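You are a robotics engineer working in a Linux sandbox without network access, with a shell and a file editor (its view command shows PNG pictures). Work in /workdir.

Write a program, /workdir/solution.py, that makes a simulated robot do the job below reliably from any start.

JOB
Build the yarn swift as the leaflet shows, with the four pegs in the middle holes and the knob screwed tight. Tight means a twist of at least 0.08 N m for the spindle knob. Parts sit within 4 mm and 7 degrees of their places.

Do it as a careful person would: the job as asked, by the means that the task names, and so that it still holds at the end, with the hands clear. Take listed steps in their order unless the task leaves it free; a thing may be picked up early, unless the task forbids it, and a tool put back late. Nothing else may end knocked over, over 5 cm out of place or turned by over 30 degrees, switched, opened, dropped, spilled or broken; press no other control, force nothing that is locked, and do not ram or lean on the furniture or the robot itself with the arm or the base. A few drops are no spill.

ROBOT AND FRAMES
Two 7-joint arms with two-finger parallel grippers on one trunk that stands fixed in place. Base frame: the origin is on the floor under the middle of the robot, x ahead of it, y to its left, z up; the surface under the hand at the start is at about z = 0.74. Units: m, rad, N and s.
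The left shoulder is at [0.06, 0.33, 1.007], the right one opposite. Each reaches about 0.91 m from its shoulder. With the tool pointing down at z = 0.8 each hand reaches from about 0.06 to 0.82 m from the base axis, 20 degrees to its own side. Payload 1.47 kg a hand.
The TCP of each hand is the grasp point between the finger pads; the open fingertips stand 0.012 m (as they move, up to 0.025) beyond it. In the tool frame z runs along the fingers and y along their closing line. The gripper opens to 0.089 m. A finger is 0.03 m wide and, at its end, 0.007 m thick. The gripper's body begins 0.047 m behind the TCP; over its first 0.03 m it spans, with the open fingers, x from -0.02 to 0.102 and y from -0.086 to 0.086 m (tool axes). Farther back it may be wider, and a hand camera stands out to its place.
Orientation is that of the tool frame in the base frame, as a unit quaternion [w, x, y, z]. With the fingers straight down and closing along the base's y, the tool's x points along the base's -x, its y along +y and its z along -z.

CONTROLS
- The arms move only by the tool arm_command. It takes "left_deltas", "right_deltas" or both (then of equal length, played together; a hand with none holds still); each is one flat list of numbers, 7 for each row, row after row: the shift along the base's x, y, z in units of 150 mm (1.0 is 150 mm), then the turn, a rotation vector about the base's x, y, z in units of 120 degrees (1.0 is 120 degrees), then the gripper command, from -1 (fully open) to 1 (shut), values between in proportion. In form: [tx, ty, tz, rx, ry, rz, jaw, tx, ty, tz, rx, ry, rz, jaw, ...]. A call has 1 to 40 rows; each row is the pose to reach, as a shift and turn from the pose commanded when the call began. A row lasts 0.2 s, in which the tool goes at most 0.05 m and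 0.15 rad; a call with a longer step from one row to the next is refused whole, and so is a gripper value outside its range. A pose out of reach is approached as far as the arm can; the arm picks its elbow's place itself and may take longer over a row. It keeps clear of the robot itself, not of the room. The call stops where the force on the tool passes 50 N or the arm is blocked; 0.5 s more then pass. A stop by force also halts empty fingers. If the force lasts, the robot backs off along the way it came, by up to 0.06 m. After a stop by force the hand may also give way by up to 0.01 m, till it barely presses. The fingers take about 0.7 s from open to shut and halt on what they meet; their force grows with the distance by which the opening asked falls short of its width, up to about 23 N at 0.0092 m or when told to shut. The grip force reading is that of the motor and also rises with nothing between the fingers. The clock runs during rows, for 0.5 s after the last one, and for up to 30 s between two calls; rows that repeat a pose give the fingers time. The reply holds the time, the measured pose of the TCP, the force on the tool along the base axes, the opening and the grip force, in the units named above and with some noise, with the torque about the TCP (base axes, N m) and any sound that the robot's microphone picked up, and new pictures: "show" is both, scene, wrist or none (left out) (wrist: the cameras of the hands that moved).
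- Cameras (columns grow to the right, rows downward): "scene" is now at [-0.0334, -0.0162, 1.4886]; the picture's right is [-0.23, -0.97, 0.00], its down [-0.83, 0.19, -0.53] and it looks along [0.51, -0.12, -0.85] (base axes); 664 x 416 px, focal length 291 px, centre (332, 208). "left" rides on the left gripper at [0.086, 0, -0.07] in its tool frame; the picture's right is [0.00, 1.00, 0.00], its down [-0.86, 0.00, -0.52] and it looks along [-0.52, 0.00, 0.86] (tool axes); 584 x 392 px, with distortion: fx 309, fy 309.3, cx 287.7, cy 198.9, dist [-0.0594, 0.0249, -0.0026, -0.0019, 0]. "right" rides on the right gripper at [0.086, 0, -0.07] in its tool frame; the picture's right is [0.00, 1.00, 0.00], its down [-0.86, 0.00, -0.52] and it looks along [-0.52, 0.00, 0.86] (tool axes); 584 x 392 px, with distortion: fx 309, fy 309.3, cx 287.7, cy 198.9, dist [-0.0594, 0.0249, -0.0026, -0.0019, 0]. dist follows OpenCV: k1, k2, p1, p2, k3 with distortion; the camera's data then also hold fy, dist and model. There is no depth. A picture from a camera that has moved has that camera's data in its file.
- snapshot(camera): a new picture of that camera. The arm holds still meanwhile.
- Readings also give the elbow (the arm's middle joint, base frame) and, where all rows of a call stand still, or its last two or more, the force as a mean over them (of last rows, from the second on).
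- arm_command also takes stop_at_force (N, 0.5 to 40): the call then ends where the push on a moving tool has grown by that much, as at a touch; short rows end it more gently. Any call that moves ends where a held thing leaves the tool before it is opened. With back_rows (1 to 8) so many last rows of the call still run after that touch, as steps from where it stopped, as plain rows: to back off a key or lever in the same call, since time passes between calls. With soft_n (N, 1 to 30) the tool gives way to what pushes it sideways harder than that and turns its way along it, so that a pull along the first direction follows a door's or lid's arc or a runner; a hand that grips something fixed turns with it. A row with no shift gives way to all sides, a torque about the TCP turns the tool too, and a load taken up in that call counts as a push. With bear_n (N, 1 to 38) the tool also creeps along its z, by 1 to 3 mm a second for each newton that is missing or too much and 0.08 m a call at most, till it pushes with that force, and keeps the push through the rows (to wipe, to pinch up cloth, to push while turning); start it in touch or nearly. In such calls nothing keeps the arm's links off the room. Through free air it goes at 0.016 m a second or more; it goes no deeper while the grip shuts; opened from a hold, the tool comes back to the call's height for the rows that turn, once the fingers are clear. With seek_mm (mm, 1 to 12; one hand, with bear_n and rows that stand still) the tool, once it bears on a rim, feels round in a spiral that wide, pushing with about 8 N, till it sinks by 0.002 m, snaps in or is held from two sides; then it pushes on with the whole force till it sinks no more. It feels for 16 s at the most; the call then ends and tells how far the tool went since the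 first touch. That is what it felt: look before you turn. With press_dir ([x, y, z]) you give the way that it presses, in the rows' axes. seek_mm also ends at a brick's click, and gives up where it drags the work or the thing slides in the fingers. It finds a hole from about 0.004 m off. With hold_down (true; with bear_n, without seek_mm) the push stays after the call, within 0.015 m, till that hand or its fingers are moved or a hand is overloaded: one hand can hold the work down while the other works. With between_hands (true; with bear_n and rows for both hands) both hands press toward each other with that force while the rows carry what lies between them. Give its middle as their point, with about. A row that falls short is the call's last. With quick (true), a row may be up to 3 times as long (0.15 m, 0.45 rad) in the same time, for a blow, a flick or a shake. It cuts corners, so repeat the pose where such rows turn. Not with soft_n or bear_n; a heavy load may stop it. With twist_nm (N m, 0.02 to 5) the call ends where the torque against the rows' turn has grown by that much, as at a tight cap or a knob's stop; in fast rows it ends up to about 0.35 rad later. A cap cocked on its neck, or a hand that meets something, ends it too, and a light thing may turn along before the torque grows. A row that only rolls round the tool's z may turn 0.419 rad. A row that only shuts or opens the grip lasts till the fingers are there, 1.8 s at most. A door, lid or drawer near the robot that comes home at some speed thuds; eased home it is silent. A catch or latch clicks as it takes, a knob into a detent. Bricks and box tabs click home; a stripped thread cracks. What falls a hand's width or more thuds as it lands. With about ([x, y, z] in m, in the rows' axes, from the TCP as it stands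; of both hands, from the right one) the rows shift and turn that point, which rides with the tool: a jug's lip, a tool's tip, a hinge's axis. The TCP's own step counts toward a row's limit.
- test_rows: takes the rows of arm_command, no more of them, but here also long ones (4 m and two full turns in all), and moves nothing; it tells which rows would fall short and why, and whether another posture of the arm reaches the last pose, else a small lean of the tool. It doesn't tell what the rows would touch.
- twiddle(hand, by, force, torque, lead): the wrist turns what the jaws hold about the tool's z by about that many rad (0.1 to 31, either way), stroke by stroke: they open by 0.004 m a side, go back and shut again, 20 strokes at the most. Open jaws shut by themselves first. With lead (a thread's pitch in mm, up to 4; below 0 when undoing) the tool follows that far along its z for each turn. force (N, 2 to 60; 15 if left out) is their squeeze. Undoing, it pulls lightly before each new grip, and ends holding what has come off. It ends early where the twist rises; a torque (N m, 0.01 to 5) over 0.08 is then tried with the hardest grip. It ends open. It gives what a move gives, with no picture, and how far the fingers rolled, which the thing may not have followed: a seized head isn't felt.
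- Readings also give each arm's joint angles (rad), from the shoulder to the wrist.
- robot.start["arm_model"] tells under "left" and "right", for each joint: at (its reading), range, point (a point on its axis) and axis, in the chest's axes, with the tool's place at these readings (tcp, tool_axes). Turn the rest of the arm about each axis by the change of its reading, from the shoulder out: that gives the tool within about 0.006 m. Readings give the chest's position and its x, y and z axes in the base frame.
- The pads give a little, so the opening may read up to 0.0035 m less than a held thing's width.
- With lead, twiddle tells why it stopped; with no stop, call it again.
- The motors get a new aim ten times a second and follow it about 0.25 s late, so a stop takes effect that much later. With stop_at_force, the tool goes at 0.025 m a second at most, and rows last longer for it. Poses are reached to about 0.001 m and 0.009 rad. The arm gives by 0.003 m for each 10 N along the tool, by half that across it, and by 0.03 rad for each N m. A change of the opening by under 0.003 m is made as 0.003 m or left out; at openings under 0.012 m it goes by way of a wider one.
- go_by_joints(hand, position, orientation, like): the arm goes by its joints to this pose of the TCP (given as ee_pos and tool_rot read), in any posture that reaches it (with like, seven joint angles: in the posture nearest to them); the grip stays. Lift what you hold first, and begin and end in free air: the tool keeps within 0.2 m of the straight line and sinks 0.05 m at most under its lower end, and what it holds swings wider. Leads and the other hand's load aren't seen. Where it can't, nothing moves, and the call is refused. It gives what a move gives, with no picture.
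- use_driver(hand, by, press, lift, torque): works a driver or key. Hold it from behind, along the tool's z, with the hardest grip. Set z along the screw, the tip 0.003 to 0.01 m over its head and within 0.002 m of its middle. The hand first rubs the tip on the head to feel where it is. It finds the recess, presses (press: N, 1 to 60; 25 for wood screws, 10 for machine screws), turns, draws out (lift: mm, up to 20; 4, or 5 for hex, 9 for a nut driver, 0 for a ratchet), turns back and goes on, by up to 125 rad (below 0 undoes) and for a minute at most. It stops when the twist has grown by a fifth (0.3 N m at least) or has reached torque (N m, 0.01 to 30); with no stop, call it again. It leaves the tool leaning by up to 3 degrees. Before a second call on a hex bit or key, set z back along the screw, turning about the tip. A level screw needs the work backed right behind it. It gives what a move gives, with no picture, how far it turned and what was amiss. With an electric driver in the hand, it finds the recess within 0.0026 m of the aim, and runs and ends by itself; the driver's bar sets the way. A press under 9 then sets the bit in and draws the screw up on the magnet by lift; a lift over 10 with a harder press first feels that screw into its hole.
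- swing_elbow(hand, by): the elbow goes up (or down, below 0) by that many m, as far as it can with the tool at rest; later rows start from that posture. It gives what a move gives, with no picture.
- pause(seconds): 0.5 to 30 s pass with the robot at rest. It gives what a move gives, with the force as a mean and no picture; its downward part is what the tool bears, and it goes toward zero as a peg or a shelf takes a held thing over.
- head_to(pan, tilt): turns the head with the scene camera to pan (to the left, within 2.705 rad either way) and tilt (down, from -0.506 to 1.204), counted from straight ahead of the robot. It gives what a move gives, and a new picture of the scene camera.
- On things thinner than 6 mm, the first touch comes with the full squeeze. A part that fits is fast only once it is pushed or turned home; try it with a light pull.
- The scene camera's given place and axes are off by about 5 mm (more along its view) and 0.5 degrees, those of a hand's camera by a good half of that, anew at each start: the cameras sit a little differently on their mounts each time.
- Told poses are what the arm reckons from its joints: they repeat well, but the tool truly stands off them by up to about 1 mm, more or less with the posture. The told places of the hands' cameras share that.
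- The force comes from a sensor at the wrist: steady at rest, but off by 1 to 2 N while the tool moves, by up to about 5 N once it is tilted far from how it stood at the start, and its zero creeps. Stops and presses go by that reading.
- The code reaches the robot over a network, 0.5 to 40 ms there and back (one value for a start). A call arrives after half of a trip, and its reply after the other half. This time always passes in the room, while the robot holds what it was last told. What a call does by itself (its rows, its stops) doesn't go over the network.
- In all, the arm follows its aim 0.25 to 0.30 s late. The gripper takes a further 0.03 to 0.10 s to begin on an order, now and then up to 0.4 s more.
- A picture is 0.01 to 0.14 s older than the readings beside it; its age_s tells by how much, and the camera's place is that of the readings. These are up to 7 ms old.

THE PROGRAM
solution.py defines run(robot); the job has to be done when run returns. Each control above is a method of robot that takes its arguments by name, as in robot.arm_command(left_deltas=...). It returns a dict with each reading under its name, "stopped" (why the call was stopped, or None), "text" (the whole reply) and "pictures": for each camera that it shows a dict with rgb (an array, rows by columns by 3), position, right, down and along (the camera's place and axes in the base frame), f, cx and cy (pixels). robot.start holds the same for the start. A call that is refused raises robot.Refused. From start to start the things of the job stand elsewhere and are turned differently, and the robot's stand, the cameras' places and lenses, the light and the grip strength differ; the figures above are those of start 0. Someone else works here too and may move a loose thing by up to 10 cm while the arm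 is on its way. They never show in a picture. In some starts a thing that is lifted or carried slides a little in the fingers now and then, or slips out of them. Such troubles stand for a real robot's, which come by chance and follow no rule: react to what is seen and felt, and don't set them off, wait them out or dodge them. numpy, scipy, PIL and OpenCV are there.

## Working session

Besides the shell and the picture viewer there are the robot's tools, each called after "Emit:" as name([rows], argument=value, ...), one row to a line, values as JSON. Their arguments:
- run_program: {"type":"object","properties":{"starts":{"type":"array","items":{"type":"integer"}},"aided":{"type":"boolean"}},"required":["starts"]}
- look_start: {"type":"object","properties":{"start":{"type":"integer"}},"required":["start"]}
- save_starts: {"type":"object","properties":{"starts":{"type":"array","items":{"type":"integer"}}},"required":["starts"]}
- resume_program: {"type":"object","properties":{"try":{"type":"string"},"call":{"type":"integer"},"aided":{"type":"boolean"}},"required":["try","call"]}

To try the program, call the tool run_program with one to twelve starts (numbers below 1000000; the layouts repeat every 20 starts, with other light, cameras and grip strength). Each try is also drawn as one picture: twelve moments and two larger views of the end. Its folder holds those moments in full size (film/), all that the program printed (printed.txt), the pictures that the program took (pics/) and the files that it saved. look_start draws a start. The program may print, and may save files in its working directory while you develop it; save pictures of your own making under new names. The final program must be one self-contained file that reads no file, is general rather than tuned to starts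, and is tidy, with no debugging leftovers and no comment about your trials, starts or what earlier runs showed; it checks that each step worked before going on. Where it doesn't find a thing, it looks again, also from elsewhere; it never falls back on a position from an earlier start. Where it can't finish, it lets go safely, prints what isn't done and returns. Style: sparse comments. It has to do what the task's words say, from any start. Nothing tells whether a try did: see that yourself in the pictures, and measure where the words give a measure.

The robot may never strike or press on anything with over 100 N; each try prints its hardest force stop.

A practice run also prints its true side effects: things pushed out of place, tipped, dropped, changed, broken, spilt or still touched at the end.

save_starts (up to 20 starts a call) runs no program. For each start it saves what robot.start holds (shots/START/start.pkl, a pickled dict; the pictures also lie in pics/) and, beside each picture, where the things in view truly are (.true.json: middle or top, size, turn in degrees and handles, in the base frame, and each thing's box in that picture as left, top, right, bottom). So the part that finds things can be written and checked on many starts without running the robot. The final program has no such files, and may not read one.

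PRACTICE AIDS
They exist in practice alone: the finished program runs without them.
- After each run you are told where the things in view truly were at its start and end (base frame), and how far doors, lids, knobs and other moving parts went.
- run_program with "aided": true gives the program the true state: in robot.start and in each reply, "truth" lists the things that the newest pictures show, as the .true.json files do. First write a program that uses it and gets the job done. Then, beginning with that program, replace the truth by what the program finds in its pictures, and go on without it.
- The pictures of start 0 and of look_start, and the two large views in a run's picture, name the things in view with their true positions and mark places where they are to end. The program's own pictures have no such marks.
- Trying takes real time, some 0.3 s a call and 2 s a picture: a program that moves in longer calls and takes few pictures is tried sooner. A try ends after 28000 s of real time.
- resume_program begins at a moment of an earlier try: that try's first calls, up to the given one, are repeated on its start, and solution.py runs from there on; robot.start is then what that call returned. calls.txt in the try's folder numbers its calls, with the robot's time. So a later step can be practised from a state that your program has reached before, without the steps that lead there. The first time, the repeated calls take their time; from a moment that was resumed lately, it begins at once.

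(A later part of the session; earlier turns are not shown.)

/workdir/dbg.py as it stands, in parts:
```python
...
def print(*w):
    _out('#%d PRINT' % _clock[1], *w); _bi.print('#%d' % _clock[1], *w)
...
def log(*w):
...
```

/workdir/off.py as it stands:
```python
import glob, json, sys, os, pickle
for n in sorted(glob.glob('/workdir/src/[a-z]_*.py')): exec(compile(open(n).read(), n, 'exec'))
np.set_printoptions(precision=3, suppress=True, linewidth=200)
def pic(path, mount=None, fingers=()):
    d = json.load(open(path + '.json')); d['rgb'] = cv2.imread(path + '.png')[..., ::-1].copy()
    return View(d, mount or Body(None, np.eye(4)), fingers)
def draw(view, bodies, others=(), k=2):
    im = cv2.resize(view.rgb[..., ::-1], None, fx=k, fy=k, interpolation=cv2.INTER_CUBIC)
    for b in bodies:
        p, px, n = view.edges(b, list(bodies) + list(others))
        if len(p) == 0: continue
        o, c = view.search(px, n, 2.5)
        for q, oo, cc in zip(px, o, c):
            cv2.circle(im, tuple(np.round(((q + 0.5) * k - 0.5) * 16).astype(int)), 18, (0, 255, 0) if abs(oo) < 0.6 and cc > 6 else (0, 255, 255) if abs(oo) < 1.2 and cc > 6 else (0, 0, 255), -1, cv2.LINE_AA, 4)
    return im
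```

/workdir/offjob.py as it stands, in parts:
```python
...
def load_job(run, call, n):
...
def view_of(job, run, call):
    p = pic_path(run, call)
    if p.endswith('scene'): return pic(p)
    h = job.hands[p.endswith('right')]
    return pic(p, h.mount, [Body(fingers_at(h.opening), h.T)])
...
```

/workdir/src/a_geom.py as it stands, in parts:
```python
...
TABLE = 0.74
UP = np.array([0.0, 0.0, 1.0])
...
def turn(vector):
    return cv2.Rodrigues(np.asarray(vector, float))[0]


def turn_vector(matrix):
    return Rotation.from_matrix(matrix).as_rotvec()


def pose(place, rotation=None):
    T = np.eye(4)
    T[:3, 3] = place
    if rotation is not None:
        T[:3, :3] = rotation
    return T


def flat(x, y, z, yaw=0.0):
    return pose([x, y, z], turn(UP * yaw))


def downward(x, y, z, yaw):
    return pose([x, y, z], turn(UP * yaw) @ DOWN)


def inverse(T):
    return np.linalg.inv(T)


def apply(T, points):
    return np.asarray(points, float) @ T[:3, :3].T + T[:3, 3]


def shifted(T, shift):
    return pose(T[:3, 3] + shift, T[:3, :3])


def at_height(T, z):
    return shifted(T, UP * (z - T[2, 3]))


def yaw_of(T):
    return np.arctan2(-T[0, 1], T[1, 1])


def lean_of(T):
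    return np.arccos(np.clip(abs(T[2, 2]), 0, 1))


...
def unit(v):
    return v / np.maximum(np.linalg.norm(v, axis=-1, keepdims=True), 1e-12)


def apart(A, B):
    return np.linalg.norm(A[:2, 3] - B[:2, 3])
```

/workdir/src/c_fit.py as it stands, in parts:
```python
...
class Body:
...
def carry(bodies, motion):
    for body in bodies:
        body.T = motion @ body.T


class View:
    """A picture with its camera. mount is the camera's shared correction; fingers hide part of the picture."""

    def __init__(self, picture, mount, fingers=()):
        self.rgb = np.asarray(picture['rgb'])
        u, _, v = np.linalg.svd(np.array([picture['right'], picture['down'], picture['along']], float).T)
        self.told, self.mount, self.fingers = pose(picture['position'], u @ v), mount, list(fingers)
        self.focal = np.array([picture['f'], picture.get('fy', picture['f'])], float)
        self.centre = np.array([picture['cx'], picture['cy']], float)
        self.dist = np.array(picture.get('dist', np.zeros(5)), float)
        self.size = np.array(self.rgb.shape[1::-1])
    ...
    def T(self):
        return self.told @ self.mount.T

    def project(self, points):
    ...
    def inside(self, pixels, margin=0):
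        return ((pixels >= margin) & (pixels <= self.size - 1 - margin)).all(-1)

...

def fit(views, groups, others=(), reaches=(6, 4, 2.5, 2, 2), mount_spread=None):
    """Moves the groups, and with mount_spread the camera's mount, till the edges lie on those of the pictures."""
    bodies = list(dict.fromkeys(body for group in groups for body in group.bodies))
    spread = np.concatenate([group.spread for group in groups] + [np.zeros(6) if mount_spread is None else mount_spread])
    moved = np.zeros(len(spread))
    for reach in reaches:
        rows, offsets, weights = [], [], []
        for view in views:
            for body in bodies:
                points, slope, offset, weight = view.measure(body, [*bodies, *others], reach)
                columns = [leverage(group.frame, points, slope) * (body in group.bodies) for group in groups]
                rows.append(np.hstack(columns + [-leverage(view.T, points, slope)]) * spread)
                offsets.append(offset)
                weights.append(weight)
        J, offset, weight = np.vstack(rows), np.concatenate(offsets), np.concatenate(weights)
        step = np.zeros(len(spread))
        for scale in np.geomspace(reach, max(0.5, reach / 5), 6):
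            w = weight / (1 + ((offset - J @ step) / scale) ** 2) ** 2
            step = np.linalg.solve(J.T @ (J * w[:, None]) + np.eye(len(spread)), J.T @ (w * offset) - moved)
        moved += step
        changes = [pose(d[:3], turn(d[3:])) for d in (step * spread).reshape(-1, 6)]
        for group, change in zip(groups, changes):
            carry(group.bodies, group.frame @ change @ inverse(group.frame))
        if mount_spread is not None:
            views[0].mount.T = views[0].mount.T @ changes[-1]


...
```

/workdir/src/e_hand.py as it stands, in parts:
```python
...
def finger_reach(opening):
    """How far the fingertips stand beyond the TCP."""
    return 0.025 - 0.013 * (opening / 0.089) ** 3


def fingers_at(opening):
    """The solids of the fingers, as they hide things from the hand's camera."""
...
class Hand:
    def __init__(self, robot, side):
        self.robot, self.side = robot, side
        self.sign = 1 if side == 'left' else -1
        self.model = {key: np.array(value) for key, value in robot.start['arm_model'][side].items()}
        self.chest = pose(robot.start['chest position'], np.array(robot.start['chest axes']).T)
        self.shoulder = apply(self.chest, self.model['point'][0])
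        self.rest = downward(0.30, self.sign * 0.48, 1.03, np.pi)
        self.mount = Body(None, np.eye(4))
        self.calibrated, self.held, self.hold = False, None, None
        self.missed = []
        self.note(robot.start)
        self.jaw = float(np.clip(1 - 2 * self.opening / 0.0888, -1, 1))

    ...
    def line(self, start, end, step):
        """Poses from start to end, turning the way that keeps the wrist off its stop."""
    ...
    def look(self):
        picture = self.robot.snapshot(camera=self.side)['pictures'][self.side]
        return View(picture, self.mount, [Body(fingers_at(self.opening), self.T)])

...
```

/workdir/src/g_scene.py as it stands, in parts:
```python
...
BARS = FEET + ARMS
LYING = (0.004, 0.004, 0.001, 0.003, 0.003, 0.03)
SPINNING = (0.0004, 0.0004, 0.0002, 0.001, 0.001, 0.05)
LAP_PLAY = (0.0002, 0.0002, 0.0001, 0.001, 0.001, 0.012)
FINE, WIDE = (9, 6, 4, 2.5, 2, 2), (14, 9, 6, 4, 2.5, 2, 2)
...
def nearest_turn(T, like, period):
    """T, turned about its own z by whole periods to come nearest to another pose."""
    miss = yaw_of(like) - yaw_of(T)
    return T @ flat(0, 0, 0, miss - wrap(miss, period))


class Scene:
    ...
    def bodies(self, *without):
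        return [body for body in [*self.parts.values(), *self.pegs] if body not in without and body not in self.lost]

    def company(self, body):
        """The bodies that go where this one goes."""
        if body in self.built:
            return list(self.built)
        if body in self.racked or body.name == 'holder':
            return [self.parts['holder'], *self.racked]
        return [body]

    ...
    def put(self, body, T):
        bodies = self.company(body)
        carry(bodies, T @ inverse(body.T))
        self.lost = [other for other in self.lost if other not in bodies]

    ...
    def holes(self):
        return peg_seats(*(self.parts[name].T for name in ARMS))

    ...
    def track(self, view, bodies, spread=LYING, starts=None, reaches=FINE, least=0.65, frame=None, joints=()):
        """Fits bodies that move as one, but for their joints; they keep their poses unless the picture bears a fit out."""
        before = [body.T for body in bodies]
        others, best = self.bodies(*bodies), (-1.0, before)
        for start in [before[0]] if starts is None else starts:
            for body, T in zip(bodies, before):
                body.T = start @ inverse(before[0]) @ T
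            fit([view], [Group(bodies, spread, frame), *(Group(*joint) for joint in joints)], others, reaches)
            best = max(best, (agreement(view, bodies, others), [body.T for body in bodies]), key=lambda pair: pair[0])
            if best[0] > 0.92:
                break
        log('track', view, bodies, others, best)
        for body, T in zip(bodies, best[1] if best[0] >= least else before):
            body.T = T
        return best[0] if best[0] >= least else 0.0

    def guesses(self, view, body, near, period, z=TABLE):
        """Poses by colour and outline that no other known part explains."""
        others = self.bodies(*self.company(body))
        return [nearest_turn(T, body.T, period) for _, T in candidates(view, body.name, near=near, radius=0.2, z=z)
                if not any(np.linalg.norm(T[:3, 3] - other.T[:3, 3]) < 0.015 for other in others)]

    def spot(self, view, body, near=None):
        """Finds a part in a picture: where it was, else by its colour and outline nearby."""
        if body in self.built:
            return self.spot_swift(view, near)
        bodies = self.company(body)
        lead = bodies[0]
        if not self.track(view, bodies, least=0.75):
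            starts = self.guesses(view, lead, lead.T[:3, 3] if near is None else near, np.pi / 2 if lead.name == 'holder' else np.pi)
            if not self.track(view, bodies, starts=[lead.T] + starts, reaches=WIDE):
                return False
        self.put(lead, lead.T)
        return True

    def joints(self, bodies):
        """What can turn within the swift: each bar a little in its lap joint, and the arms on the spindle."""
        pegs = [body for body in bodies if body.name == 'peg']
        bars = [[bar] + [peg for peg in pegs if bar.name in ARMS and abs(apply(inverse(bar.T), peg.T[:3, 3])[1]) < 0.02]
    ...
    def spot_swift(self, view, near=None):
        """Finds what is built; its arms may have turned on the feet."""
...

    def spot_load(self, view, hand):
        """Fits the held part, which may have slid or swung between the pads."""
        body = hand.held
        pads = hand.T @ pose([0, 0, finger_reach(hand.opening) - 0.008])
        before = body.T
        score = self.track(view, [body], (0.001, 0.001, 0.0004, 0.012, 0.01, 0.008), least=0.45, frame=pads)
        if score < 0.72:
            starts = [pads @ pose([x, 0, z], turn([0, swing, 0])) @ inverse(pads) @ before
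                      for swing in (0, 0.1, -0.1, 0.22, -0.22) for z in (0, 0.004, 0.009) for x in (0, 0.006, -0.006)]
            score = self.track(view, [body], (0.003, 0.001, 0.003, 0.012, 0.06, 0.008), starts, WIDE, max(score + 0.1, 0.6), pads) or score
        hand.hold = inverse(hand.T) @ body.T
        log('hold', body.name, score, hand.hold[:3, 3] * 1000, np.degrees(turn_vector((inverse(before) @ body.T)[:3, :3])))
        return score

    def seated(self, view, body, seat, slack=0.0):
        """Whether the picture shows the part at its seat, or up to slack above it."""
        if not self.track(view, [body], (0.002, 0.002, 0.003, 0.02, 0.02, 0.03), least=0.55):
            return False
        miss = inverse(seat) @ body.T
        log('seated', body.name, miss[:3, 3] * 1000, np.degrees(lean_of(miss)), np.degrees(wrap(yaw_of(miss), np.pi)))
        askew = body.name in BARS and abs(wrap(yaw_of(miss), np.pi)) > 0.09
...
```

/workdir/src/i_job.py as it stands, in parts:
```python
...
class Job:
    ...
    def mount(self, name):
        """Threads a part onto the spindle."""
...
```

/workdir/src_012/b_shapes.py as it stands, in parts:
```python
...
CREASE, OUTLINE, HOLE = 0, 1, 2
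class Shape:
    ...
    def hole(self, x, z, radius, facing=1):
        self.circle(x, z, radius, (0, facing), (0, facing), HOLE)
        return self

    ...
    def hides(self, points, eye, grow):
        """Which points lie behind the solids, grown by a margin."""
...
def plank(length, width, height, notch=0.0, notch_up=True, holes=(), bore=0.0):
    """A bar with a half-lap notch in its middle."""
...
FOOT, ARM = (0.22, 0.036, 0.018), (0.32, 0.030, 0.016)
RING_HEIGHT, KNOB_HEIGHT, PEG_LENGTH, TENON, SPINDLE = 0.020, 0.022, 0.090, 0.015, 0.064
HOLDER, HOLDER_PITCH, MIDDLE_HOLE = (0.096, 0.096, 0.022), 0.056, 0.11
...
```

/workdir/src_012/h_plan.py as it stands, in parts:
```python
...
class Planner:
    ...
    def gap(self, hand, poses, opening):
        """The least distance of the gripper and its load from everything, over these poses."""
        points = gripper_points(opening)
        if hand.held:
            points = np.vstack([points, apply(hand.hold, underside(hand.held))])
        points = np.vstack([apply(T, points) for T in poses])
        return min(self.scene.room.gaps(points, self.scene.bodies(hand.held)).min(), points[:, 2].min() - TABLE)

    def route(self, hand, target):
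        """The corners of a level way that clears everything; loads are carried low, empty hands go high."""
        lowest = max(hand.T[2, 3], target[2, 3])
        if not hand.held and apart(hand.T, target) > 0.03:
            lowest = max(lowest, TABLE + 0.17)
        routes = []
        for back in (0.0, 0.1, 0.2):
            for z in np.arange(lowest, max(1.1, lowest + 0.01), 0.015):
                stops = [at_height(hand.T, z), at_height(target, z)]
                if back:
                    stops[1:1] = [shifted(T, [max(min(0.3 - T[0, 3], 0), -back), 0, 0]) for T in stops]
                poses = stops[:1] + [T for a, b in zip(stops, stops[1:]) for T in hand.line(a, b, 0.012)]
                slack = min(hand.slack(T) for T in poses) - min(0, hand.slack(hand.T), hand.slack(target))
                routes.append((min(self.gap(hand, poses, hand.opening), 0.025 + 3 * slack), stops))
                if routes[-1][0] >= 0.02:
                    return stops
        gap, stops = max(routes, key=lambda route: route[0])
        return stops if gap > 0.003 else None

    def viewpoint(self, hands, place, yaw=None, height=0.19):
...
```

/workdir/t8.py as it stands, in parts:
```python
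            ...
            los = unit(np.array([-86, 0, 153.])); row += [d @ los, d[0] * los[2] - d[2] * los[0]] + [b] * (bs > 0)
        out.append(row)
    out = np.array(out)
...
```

```bash
cd /workdir; sed -i "s/        out.append(row)/        out.append(row); (n == 8 or abs(row[1]) > 1) and print(n, c, np.round(row, 1), (inverse(hand.T) @ T0)[:3, 3] * 1000)/" t8.py; python3 t8.py; grep -v "track.* 0\.[789]\|track.* 1.00" runs/013_start8/log.txt | sed -n '/step set a peg/,$p' | head -70
```

```text
4 351 [-2.   5.4 -2.5  3.2 -1.3 -0.6 -0.1] [ 0.068  0.    83.66 ]
4 12 mean [ 0.16  0.47 -0.27  0.3  -0.3  -0.95  0.05] sd [0.69 1.51 0.71 0.91 0.34 0.32 0.28]
6 351 [-1.4  5.1 -2.8  3.1 -1.4 -1.3 -0.2] [-0.071  0.    83.224]
6 12 mean [ 0.27  0.35 -0.66  0.25 -0.64 -1.07 -0.09] sd [0.54 1.45 0.7  0.87 0.32 0.26 0.16]
7 12 mean [ 0.48  0.14 -0.25  0.19 -0.42 -0.87  0.18] sd [0.33 0.22 0.28 0.2  0.1  0.44 0.2 ]
8 298 [ 1.2  0.1 -0.1  0.2 -1.1 -0.8  0.1] [-0.234 -0.    83.063]
8 300 [ 0.9 -0.2  0.1 -0.1 -0.5 -1.2  0. ] [-1.348  0.579 83.018]
8 302 [ 0.5 -0.2 -0.2 -0.1 -0.5 -1.4 -0. ] [-1.484  0.702 82.996]
8 319 [ 1.  -0.3 -0.2 -0.1 -1.  -0.6 -0.2] [-0.426 -0.    82.368]
8 321 [ 1.2 -0.3  0.1 -0.2 -0.7 -1.1 -0.1] [-0.811  0.677 82.26 ]
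8 323 [ 0.8 -0.4 -0.2 -0.3 -0.7 -0.9 -0.1] [-1.102  0.197 82.551]
8 356 [-1.8 -0.1 -2.1 -0.  -0.3 -3.3  0.1] [-0.02  -0.    82.641]
8 358 [-0.1 -0.  -0.3 -0.  -0.2 -2.   0.2] [-0.115  0.643 82.344]
8 360 [-1.7 -0.1 -2.2  0.  -0.3 -3.4  0.1] [ 0.078  0.418 82.311]
8 393 [-3.2 -0.3 -3.6 -0.3 -0.3 -4.7 -0.1] [ 0.118 -0.    82.318]
8 395 [-1.  -0.5 -0.6 -0.6  0.2 -2.3 -0.3] [-0.394  0.308 82.258]
8 397 [-3.5 -0.5 -3.3 -0.5  0.1 -4.8 -0.2] [-0.377  0.235 82.187]
8 430 [-3.2 -0.  -3.3 -0.  -0.1 -4.5  0.2] [ 0.915 -0.    82.24 ]
8 432 [-0.6 -0.  -0.1 -0.1  0.3 -1.8  0.2] [ 0.023  0.332 82.326]
8 434 [-3.2 -0.2 -2.9 -0.2  0.2 -3.7  0.1] [ 0.472 -0.208 82.133]
8 467 [-2.7 -0.  -3.4  0.1 -0.5 -4.3  0.2] [ 0.52   0.    82.528]
8 469 [-0.6 -0.2 -0.4 -0.2  0.1 -2.1  0.1] [-0.106  0.503 82.323]
8 471 [-3.2 -0.2 -3.1 -0.2  0.1 -4.5  0.4] [-0.14  -0.096 82.714]
8 504 [-2.8 -0.3 -3.1 -0.2 -0.2 -4.2 -0.1] [ 0.06   0.    82.935]
8 506 [-0.8 -0.4 -0.8 -0.4 -0.  -2.3 -0.1] [-0.118  0.669 82.623]
8 508 [-0.8 -0.4 -0.6 -0.5  0.1 -1.3 -0.2] [-0.207  0.277 83.008]
8 21 mean [-1.12 -0.22 -1.44 -0.18 -0.25 -2.62  0.01] sd [1.64 0.17 1.4  0.19 0.39 1.44 0.17]
10 12 mean [ 0.46  0.11 -0.14  0.16 -0.34 -0.83  0.2 ] sd [0.28 0.26 0.2  0.26 0.14 0.31 0.26]
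13 348 [-1.6  1.1 -2.2  1.2 -0.4 -2.4  1.2] [-0.099  0.216 82.595]
13 350 [ 0.9  1.1 -0.1  1.1 -0.9 -0.4  1.1] [ 0.175  0.337 82.776]
13 12 mean [-0.28  0.32 -0.76  0.34 -0.28 -1.17  0.29] sd [0.77 0.41 0.7  0.42 0.24 0.54 0.44]
15 12 mean [ 0.58 -0.11 -0.14 -0.06 -0.43 -1.19 -0.02] sd [0.15 0.2  0.19 0.18 0.11 0.24 0.16]
#287 531s step set a peg
#287 531s plan peg 0.005 right [ 0.59 -0.41  0.83] 2.866 0.002
#298 547s hold peg 0.801 [-0.4   0.29 83.12] [ 0.5  -0.45  0.  ]
#300 551s hold peg 0.857 [-1.6   0.82 83.06] [ 0.08  0.18 -0.  ]
#300 551s miss [-0.82 -0.28 25.24] [0.2  0.36 0.13]
#302 553s hold peg 0.857 [-1.83  0.96 83.08] [ 0.04 -0.   -0.  ]
#302 553s miss [ 0.07  0.07 -0.49] [ 0.15 -0.06  0.07]
#304 560s lowered -1.178 [-0.3  0.2  0.3] False
#308 564s seated peg [-0.68  0.39 -3.02] 0.5 0.072
#308 564s step set a peg
#308 564s plan peg 0.003 right [ 0.62 -0.46  0.83] 2.855 0.005
#319 580s hold peg 0.776 [-0.87  0.28 82.38] [ 0.46 -0.34  0.  ]
   [135] track peg 0.69 [ 476.3 -167.   835.3] 63.0
#321 584s hold peg 0.797 [-3.58  0.93 86.06] [1.73 1.79 0.03]
#321 584s miss [-2.77 -1.1  21.07] [-0.44  2.65 -0.21]
#323 587s hold peg 0.748 [-4.02  0.49 86.01] [ 0.14 -0.01  0.  ]
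#323 587s miss [ 0.7  -0.17  1.08] [ 0.07 -0.36  0.08]
#325 593s lowered 6.47 [-0.3 -0.1  2.4] True
#327 596s hold peg 0.774 [-4.08  0.98 85.98] [-0.07  0.08 -0.  ]
#327 596s miss [-0.17 -0.13  0.3 ] [ 0.13  0.19 -0.12]
#329 602s lowered 6.409 [-0.5  0.   1.4] True
#331 605s hold peg 0.809 [-4.21  0.63 85.94] [ 0.06 -0.03  0.  ]
#331 605s miss [-0.39  0.37  0.03] [ 0.11  0.07 -0.22]
#333 611s lowered 6.637 [-0.3  0.1  1.7] True
#335 613s hold peg 0.774 [-4.07  0.87 85.94] [-0.09  0.04 -0.  ]
#335 613s miss [ 1.3  -0.92 -0.55] [ 0.11 -0.47  0.56]
#337 619s lowered 6.845 [-0.3  0.1  1.1] True
#338 PRINT set a peg: the peg doesn't go home
#338 622s step let go
#340 626s hold peg 0.818 [-3.66  0.79 85.95] [-0.11 -0.08  0.  ]
#345 635s step set a peg
#345 635s plan peg 0.004 right [ 0.48 -0.3   0.82] -3.138 0.003
   [150] track peg 0.66 [ 480.8 -300.6  761.8] 45.2
#356 647s hold peg 0.867 [-0.26  0.47 83.73] [-1.62 -2.71 -0.01]
#358 652s hold peg 0.835 [-3.16  1.2  87.64] [ 2.98  3.16 -0.07]
#358 652s miss [-3.24 -0.72 20.83] [-1.32  4.15 -0.26]
#360 655s hold peg 0.802 [-3.18  0.95 87.59] [ 0.02 -0.06 -0.  ]
#360 655s miss [-0.17 -0.73  0.19] [-0.09 -0.07  0.05]
#362 662s lowered 2.183 [-0.1  0.2  1.3] True
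#364 665s hold peg 0.756 [-3.55  0.81 87.54] [ 0.05  0.09 -0.  ]
#364 665s miss [-1.15  0.26 -0.98] [ 0.37  0.43 -0.45]
#366 672s lowered 2.135 [-0.3  0.   1.4] True
#368 674s hold peg 0.792 [-3.91  0.71 87.48] [ 0.05  0.1  -0.  ]
#368 674s miss [ 0.21 -0.89  0.08] [-0.19 -0.03 -0.08]
#370 681s lowered 2.374 [ 0.  -0.1  1.7] True
#372 684s hold peg 0.743 [-3.8   1.34 87.45] [-0.2   0.15 -0.  ]
#372 684s miss [-0.32  0.06 -0.1 ] [ 0.19 -0.17  0.29]
#374 690s lowered 2.313 [-0.2  0.1  1.8] True
#375 PRINT set a peg: the peg doesn't go home
#375 693s step let go
#377 697s hold peg 0.808 [-3.66  0.69 87.41] [ 0.1  -0.17  0.  ]
#382 706s step set a peg
#382 706s plan peg 0.004 right [ 0.48 -0.3   0.82] 3.138 0.008
#393 718s hold peg 0.765 [-0.4   0.51 82.26] [ 0.29 -0.14  0.  ]
#395 721s hold peg 0.764 [-0.89  0.75 82.2 ] [ 0.27 -0.08 -0.  ]
#395 721s miss [-0.62  0.6  24.84] [ 0.51  0.32 -0.06]
#397 723s hold peg 0.764 [-1.03  0.65 82.15] [ 0.08  0.01 -0.  ]
#397 723s miss [ 0.35 -0.79 -0.02] [-0.1  -0.06  0.24]
#399 729s lowered 5.473 [0.1 0.4 1.7] True
#401 732s hold peg 0.739 [-1.18  0.96 82.09] [0.05 0.03 0.  ]
#401 732s miss [ 0.12  0.07 -0.41] [-0.22 -0.02  0.15]
#403 738s lowered 5.375 [ 0.  -0.1  1.5] True
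#405 740s hold peg 0.742 [-1.2   0.71 82.04] [ 0.05 -0.02  0.  ]
#405 740s miss [-0.91  0.41  0.31] [ 0.31  0.47 -0.32]
#407 747s lowered 5.718 [0.  0.1 1.4] True
#409 749s hold peg 0.739 [-1.4   1.29 81.94] [-0.04  0.17 -0.  ]
#409 749s miss [-0.11  0.09  0.1 ] [-0.29  0.09  0.24]
#411 755s lowered 5.589 [0.  0.  1.7] True
#412 PRINT set a peg: the peg doesn't go home
#412 758s step let go
```

```bash
cd /workdir; cp -r src src_013; cat > bench.py <<'EOF'
from offjob import *
import off
off.log = lambda *w: None
RUNS = [('013_start%d' % n, n) for n in (4, 6, 7, 8, 10, 11, 13, 15, 19)]
def shots(run):
    calls = [l.split() for l in open('/workdir/runs/%s/calls.txt' % run) if l[0].isdigit()]
    return [int(c[0]) for c in calls if c[-1] == 'snapshot']
_cache = {}
_load = pickle.load
def cached(f):
    if f.name not in _cache: _cache.clear() if len(_cache) > 3 else None; _cache[f.name] = _load(f)
    return _cache[f.name]
pickle.load = cached
EOF
cat > t9.py <<'EOF'
from bench import *
def plank2(length, width, height, notch=0.0, notch_up=True, holes=(), bore=0.0, mode=0):
    shape = plank(length, width, height, notch, notch_up, holes, bore)
    X, Y, Z = np.eye(3); w, n = width / 2, notch / 2
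    if mode:
        rows = [r for r in shape.rows if not (abs(abs(r[0]) - n) < 1e-6 and abs(r[4]) > 0.9)]
        shape.rows = rows
        for s in (-1, 1):
            k = len(shape.rows)
            shape.line([s * n, -w, height], [s * n, w, height], Z, -s * X, length, height / 2, OUTLINE)
            shape.line([s * (n - 0.0015), -w, height - 0.0015], [s * (n - 0.0015), w, height - 0.0015], -s * X, -s * X, 1, 1, HOLE)
            if mode > 1: shape.line([s * (n - 0.0015), -w, height / 2], [s * (n - 0.0015), w, height / 2], -s * X, -s * X, 1, 1, HOLE)
    return shape
variants = {}
for name, sp, mode in (('old', 0.064, 0), ('648', 0.0648, 0), ('655', 0.0655, 0), ('m1', 0.0648, 1), ('m2', 0.0648, 2)):
    s = plank2(*FOOT, notch=0.0392, mode=mode).hole(0, sp, 0.003); s.drums.append((0.009, sp, 0.004)); variants[name] = s
res = []
for run, n in RUNS:
    for c in shots(run)[:22]:
        job = load_job(run, c, n); sc = job.scene; foot = sc.parts['spindle foot']
        if len(sc.built) > 1 or not all(h.calibrated for h in job.hands): continue
        view = view_of(job, run, c)
        if not view.inside(view.project(foot.T[:3, 3]), 40): continue
        T0 = foot.T; row = []; held = [h for h in job.hands if h.held is foot]
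        for name, s in variants.items():
            foot.shape, foot.T = s, T0
            row.append(sc.track(view, [foot], LYING if not held else (0.002, 0.001, 0.001, 0.012, 0.01, 0.008), least=0))
        d = np.linalg.norm(view.T[:3, 3] - foot.T[:3, 3])
        res.append([bool(held), d] + row)
res = np.array(res)
for m in (res[:, 0] > 0, (res[:, 0] == 0) & (res[:, 1] < 0.19), (res[:, 0] == 0) & (res[:, 1] >= 0.19)):
    r = res[m][:, 2:]; r = r[r.max(1) > 0.5]; print(len(r), r.mean(0), np.percentile(r, 10, axis=0))
EOF
python3 t9.py
```

```text
16 [0.808 0.895 0.818 0.826 0.774] [0.592 0.811 0.705 0.781 0.721]
38 [0.834 0.878 0.849 0.841 0.855] [0.612 0.761 0.737 0.696 0.747]
38 [0.891 0.9   0.904 0.78  0.804] [0.777 0.812 0.85  0.673 0.717]
```

```bash
cd /workdir; sed -i 's/0.015, 0.064$/0.015, 0.0648/' src/b_shapes.py; grep -n "SPINDLE" src/b_shapes.py; cat > t10.py <<'EOF'
from bench import *
def make(adv):
    def edges(self, body, others):
        eye = self.T[:3, 3]
        points, tangents, kinds = body.shape.edges(apply(inverse(body.T), eye))
        points, tangents = apply(body.T, points), tangents @ body.T[:3, :3].T
        pixels = self.project(points)
        along = self.project(points + tangents * 1e-4) - pixels
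        keep = self.inside(pixels, 5)
        raised = points + adv * unit(eye - points)
        for other in {body, *others, *self.fingers}:
            back, test = inverse(other.T), keep & (kinds != HOLE) if other is body else keep
            grow = -0.0003 if other is body else 0.0005
            keep[test] = ~other.shape.hides(apply(back, (points if other is body or other in self.fingers else raised)[test]), apply(back, eye), grow)
        along = unit(along[keep])
        return points[keep], pixels[keep], np.stack([-along[:, 1], along[:, 0]], 1)
    return edges
res = {}
for run, n in RUNS:
    lines = [l for l in open('runs/%s/log.txt' % run) if ' seated ' in l]
    for c, name in sorted({(int(l.split()[0][1:]), l.split(' seated ')[1].split(' [')[0]) for l in lines}):
        job = load_job(run, c, n); sc = job.scene
        view = view_of(job, run, c)
        cands = [b for b in [*sc.parts.values(), *sc.pegs] if b.name == name and b not in sc.built and b not in sc.racked]
        if not cands: continue
        body = cands[0]; all_ = [(b, b.T) for b in sc.bodies()]; row = []
        for adv in (0, 0.002):
            View.edges = make(adv)
            for b, T in all_: b.T = T
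            if not sc.spot_swift(view): break
            seat = min(sc.holes(), key=lambda T: apart(T, body.T)) if name == 'peg' else nearest_turn(sc.seat(name), body.T, np.pi)
            body.T = at_height(seat, body.T[2, 3]) if name == 'knob' else seat; seat = body.T
            s = sc.track(view, [body], (0.002, 0.002, 0.003, 0.02, 0.02, 0.03), least=0)
            m = (inverse(seat) @ body.T)[:3, 3] * 1000
            row += [s, np.hypot(*m[:2]), m[2]]
        else: res.setdefault(name, []).append(row)
for name, r in res.items():
    r = np.array(r); print(name, len(r), r.mean(0), r.std(0), r.min(0)[[0, 3]])
EOF
python3 t10.py
```

```text
124:RING_HEIGHT, KNOB_HEIGHT, PEG_LENGTH, TENON, SPINDLE = 0.020, 0.022, 0.090, 0.015, 0.0648
128:    'spindle foot': plank(*FOOT, notch=0.0392).hole(0, SPINDLE, 0.003),
138:SHAPES['spindle foot'].drums.append((0.009, SPINDLE, 0.004))
```

```bash
cd /workdir; sed -i 's/        if not cands: continue/        if not cands: continue/; s/^    lines = .*/    lines = [l for l in open("runs\/%s\/log.txt" % run) if " seated " in l]/' t10.py; python3 - <<'EOF'
import re
s=open('/workdir/t10.py').read()
s=s.replace("            if not sc.spot_swift(view): break","            if not sc.spot_swift(view): print('miss', run, c); break")
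open('/workdir/t10.py','w').write(s)
EOF
python3 t10.py 2>&1 | tail -20; grep -c seated runs/013_start4/log.txt
```

```text
35
```

```bash
cd /workdir; python3 - <<'EOF'
s=open('/workdir/t10.py').read()
s=s.replace("        cands = [","        if sc.built[-1].name == name: sc.built.pop()\n        cands = [")
open('/workdir/t10.py','w').write(s)
EOF
python3 t10.py 2>&1 | tail -20
```

```text
cross foot 9 [0.895 0.488 0.354 0.897 0.492 0.353] [0.002 0.132 0.219 0.    0.135 0.216] [0.892 0.897]
ring 8 [ 0.905  0.247 -0.151  0.901  0.248 -0.151] [0.024 0.109 0.321 0.023 0.109 0.321] [0.868 0.868]
lower arm 8 [0.963 0.624 0.351 0.964 0.62  0.318] [0.024 0.278 0.395 0.023 0.282 0.382] [0.902 0.905]
upper arm 7 [ 0.962  0.539 -0.022  0.963  0.539 -0.044] [0.009 0.205 0.462 0.008 0.205 0.479] [0.94  0.944]
knob 14 [0.935 0.555 0.417 0.935 0.554 0.418] [0.014 0.337 0.389 0.014 0.337 0.39 ] [0.891 0.891]
peg 49 [ 0.687  0.524 -1.058  0.709  0.529 -1.089] [0.387 0.375 0.764 0.387 0.391 0.77 ] [0. 0.]
```

```bash
cd /workdir; python3 - <<'EOF'
import re,glob,numpy as np
for f in sorted(glob.glob('runs/01[123]_start*/log.txt')):
    prev=None; npick=0
    for l in open(f):
        if ' plan ' in l and 'track' not in l: prev=None
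        m=re.match(r'#(\d+) (\d+)s hold ([a-z ]+) ([\d.]+) \[(.*?)\] \[(.*?)\]',l)
        if m:
            p=np.array(m[5].split(),float); r=np.array(m[6].split(),float)
            if prev is None: npick+=1
            if prev is not None and (np.abs(p-prev).max()>1.7 or np.abs(r).max()>1.5) or prev is None and np.abs(r).max()>1.5: print(f[5:17],m[1],m[2],m[3],m[4],'pick',npick,None if prev is None else (p-prev).round(1),p,r)
            prev=p
        if 'slipped' in l: print(f[5:17],l.strip(),'pick',npick)
EOF
```

```text
011_start1/l 42 97 spindle foot 0.733 pick 1 [ 0.7 -0.2  1.9] [38.92 -0.46 29.29] [-0.17 -2.    0.09]
011_start1/l 63 134 cross foot 0.84 pick 2 [-0.7 -0.4  4.2] [38.35 -0.59 31.27] [ 0.1   3.51 -0.14]
012_start1/l #32 PRINT lay the spindle foot: the spindle foot slipped out of the fingers pick 1
012_start3/l 52 114 cross foot 0.841 pick 2 [-1.  0.  4.] [37.58 -0.38 30.24] [-0.05  2.98  0.12]
012_start3/l 108 217 lower arm 0.812 pick 4 [-1.5 -0.8  3.4] [38.67  0.76 32.09] [0.14 1.76 0.44]
013_start10/ 58 117 cross foot 0.731 pick 2 [-1.2 -0.1  8.9] [37.24  0.31 35.84] [-0.12  6.4   0.22]
013_start10/ 62 125 cross foot 0.841 pick 2 [-0.5 -0.5  1.6] [36.72 -0.16 37.43] [0.03 1.58 0.17]
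013_start13/ #96 PRINT put the lower arm on: the lower arm slipped out of the fingers pick 4
013_start13/ #134 PRINT put the upper arm on: the upper arm slipped out of the fingers pick 5
013_start15/ 78 152 cross foot 0.887 pick 2 [-2.1  0.2  8.6] [37.07  0.06 36.01] [-0.04  6.65  0.  ]
013_start19/ #108 PRINT put the upper arm on: the upper arm slipped out of the fingers pick 3
013_start8/l 158 294 knob 0.875 pick 6 [0.1 2.2 0. ] [-0.41  1.35 29.33] [0.06 0.06 0.  ]
013_start8/l 321 584 peg 0.797 pick 8 [-2.7  0.6  3.7] [-3.58  0.93 86.06] [1.73 1.79 0.03]
013_start8/l 356 647 peg 0.867 pick 9 None [-0.26  0.47 83.73] [-1.62 -2.71 -0.01]
013_start8/l 358 652 peg 0.835 pick 9 [-2.9  0.7  3.9] [-3.16  1.2  87.64] [ 2.98  3.16 -0.07]
013_start8/l 504 913 peg 0.835 pick 13 None [ 0.48  0.47 83.1 ] [-2.64 -3.47  0.09]
013_start8/l 512 928 peg 0.799 pick 13 [-2.9  0.1  2.6] [-2.86  0.83 85.67] [ 4.21  4.35 -0.09]
```

```bash
cd /workdir; cat > t11.py <<'EOF'
from bench import *
run='013_start8'
job=load_job(run,321,8); hand=[h for h in job.hands if h.held][0]; body=hand.held; sc=job.scene
view=view_of(job,run,321); T0=body.T
pads = hand.T @ pose([0, 0, finger_reach(hand.opening) - 0.008])
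s=sc.track(view,[body],(0.001, 0.001, 0.0004, 0.012, 0.01, 0.008),least=0,frame=pads); a=draw(view,[body],sc.bodies(body),4)
print(s)
body.T=T0; print(sc.spot_load(view,hand)); b=draw(view,[body],sc.bodies(body),4)
c=cv2.resize(view.rgb[...,::-1],None,fx=4,fy=4,interpolation=cv2.INTER_CUBIC)
cv2.imwrite('v/a.png',np.hstack([i[600:1480,980:1340] for i in (c,a,b)]))
EOF
python3 t11.py
```

```text
0.687815050950633
0.7974458682611946
```

View /workdir/v/a.png

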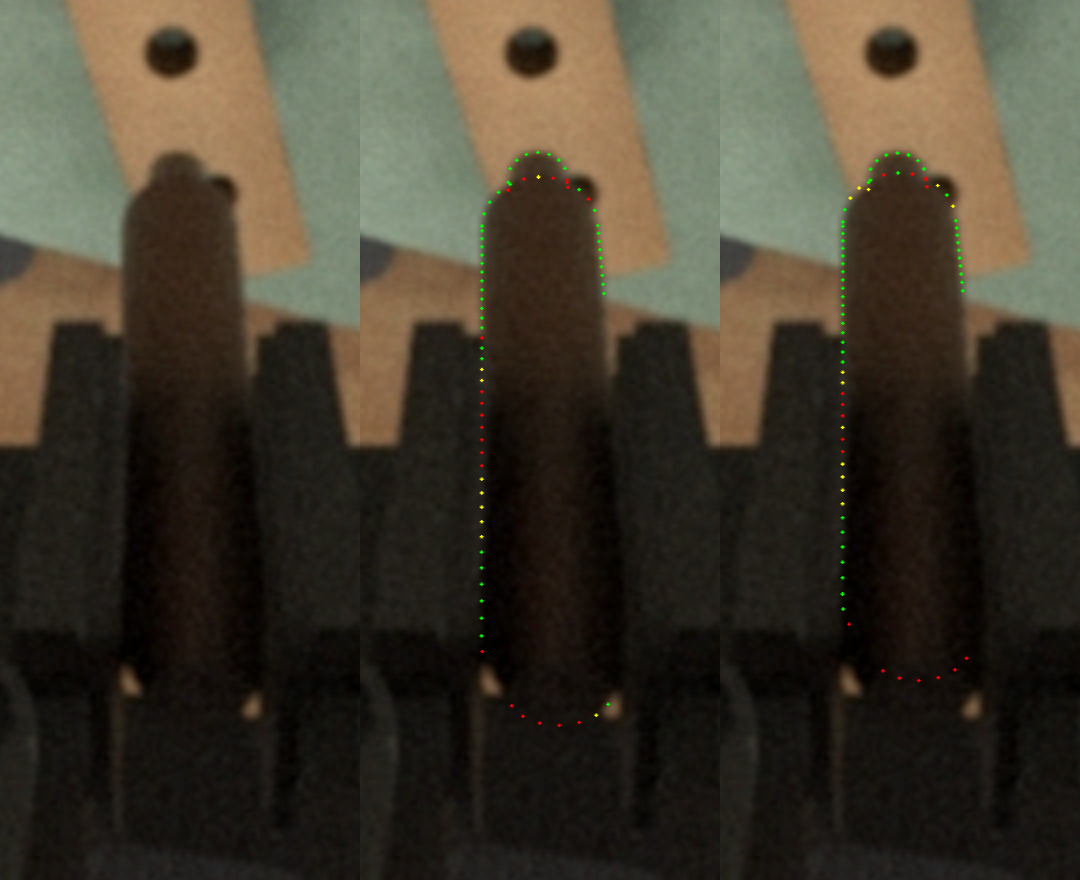

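```bash
cd /workdir; cat > ed.py <<'EOF'
import glob
def sub(old, new, count=1):
    files = [f for f in sorted(glob.glob('/workdir/src/[a-z]_*.py')) if old in open(f).read()]
    assert len(files) == 1 and open(files[0]).read().count(old) == count, (files, old)
    s = open(files[0]).read().replace(old, new); open(files[0], 'w').write(s)
def method(name, new):
    """Replaces a whole def (method or function) by name."""
    import re
    hits = []
    for f in sorted(glob.glob('/workdir/src/[a-z]_*.py')):
        s = open(f).read()
        for m in re.finditer(r'^( *)def %s\(.*?\n(?:(?:\1 +.*)?\n)*' % re.escape(name), s, re.M):
            hits.append((f, s, m))
    assert len(hits) == 1, (name, len(hits))
    f, s, m = hits[0]; old = m.group(0); tail = old[len(old.rstrip('\n')):]
    open(f, 'w').write(s[:m.start()] + (new.strip('\n') + tail if new.strip() else '') + s[m.end():])
EOF
python3 - <<'EOF'
import sys; sys.path.insert(0,'/workdir')
from ed import *
sub('''class View:
    """A picture with its camera. mount is the camera's shared correction; fingers hide part of the picture."""
''','''class Mount:
    """How a camera truly sits, against its told place."""
    SPREAD = [0.003] * 3 + [0.006] * 3

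    def __init__(self):
        self.T, self.sure = np.eye(4), False


class View:
    """A picture with its camera; fingers hide part of it."""
''')
sub("reaches=(6, 4, 2.5, 2, 2), mount_spread=None):","reaches=(6, 4, 2.5, 2, 2), with_mount=False):")
sub("Moves the groups, and with mount_spread the camera's mount, till","Moves the groups, and the camera's mount if asked, till")
sub("[np.zeros(6) if mount_spread is None else mount_spread])","[Mount.SPREAD if with_mount else np.zeros(6)])")
sub('''        if mount_spread is not None:
            views[0].mount.T = views[0].mount.T @ changes[-1]''','''        views[0].mount.T = views[0].mount.T @ changes[-1]''')
sub('''        self.mount = Body(None, np.eye(4))
        self.calibrated, self.held, self.hold = False, None, None
''','''        self.mount, self.view = Mount(), None
        # the held part, its pose in the tool frame, and its pose before the camera when it was last known to sit fast
        self.held = self.hold = self.taken = None
''')
sub('''        return View(picture, self.mount, [Body(fingers_at(self.opening), self.T)])''','''        self.view = View(picture, self.mount, [Body(fingers_at(self.opening), self.T)])
        return self.view''')
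sub('''def at_height(T, z):
    return shifted(T, UP * (z - T[2, 3]))
''','''def at_height(T, z):
    return shifted(T, UP * (z - T[2, 3]))


def on_table(T):
    return flat(*T[:2, 3], TABLE, yaw_of(T))
''')
sub('''LYING = (0.004, 0.004, 0.001, 0.003, 0.003, 0.03)
''','''# how far a fit may shift and turn things
LYING = (0.004, 0.004, 0.001, 0.003, 0.003, 0.03)
UNSURE = (0.006, 0.006, 0.006, 0.01, 0.01, 0.01)
''')
sub('''        others, best = self.bodies(*bodies), (-1.0, before)
''','''        others, best = self.bodies(*bodies), (-1.0, before)
        spread = spread if view.mount.sure else np.maximum(spread, UNSURE)
''')
method('spot','''
    def spot(self, view, body, near=None):
        """Finds a part in a picture: where it was, else by its colour and outline nearby."""
        bodies = self.company(body)
        lead = bodies[0]
        if lean_of(lead.T) < 0.03 and abs(lead.T[2, 3] - TABLE) < 0.004:
            carry(bodies, on_table(lead.T) @ inverse(lead.T))
        if body in self.built:
            return self.spot_swift(view, near)
        if not self.track(view, bodies, least=0.75):
            starts = self.guesses(view, lead, lead.T[:3, 3] if near is None else near, np.pi / 2 if lead.name == 'holder' else np.pi)
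            if not self.track(view, bodies, starts=[lead.T] + starts, reaches=WIDE):
                return False
        self.put(lead, lead.T if view.mount.sure else on_table(lead.T))
        return True
''')
method('spot_load','''
    def spot_load(self, view, hand):
        """Fits the held part, which may have slid down and swung between the pads."""
        body = hand.held
        pads = downward(*apply(hand.T, [0, 0, finger_reach(hand.opening) - 0.008]), yaw_of(hand.T))
        before = body.T = view.told @ hand.taken
        score = self.track(view, [body], (0.0007, 0.001, 0.0005, 0.012, 0.008, 0.008), least=0.45, frame=pads)
        shifted_by = np.linalg.norm(((body.T - before)[:3, 3] @ pads[:3, :3])[::2])
        if score < 0.72 or shifted_by > 0.0012:
            # a peg hangs straight, and its dark top shows too little to tell a swing from a slide
            swings, play = ((0,), 0.004) if body.name == 'peg' else ((0, 0.1, -0.1, 0.22, -0.22), 0.06)
            starts = [pads @ pose([0, 0, z], turn([0, swing, 0])) @ inverse(pads) @ before for swing in swings for z in (0, 0.004, 0.008)]
            least = max(score - 0.03 if shifted_by > 0.0012 else score + 0.1, 0.6)
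            slid = self.track(view, [body], (0.0004, 0.001, 0.003, 0.012, play, 0.008), starts, WIDE, least, pads)
            if slid:
                score, hand.taken = slid, inverse(view.told) @ body.T
        hand.hold = inverse(hand.T) @ body.T
        log('hold', body.name, score, hand.hold[:3, 3] * 1000, np.degrees(turn_vector((inverse(before) @ body.T)[:3, :3])), shifted_by * 1000)
        return score
''')
method('route','''
    def route(self, hand, target):
        """The clearance and the corners of the best way; loads are carried low, empty hands go high."""
        heights = np.arange(min(hand.T[2, 3], target[2, 3]), 1.11, 0.015)
        if not hand.held and apart(hand.T, target) > 0.03:
            heights = sorted(heights, key=lambda z: z if z > TABLE + 0.17 else 2 - z)
        routes = []
        for z in heights:
            for back in (0.0, 0.1, 0.2):
                stops = [at_height(T, max(z, T[2, 3])) for T in (hand.T, target)]
                if back:
                    stops[1:1] = [shifted(T, [np.clip(0.3 - T[0, 3], -back, 0), 0, 0]) for T in stops]
                poses = stops[:1] + [T for a, b in zip(stops, stops[1:]) for T in hand.line(a, b, 0.012)]
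                slack = min(hand.slack(T) for T in poses) - min(0, hand.slack(hand.T), hand.slack(target))
                routes.append((min(self.gap(hand, poses, hand.opening), 0.025 + 3 * slack), stops))
                if routes[-1][0] >= 0.02:
                    return routes[-1]
        return max(routes, key=lambda route: route[0])
''')
EOF
sed -n '/def route/,/return max(routes/p' src/h_plan.py
```

```text
    def route(self, hand, target):
        """The clearance and the corners of the best way; loads are carried low, empty hands go high."""
        heights = np.arange(min(hand.T[2, 3], target[2, 3]), 1.11, 0.015)
        if not hand.held and apart(hand.T, target) > 0.03:
            heights = sorted(heights, key=lambda z: z if z > TABLE + 0.17 else 2 - z)
        routes = []
        for z in heights:
            for back in (0.0, 0.1, 0.2):
                stops = [at_height(T, max(z, T[2, 3])) for T in (hand.T, target)]
                if back:
                    stops[1:1] = [shifted(T, [np.clip(0.3 - T[0, 3], -back, 0), 0, 0]) for T in stops]
                poses = stops[:1] + [T for a, b in zip(stops, stops[1:]) for T in hand.line(a, b, 0.012)]
                slack = min(hand.slack(T) for T in poses) - min(0, hand.slack(hand.T), hand.slack(target))
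                routes.append((min(self.gap(hand, poses, hand.opening), 0.025 + 3 * slack), stops))
                if routes[-1][0] >= 0.02:
                    return routes[-1]
        return max(routes, key=lambda route: route[0])
```

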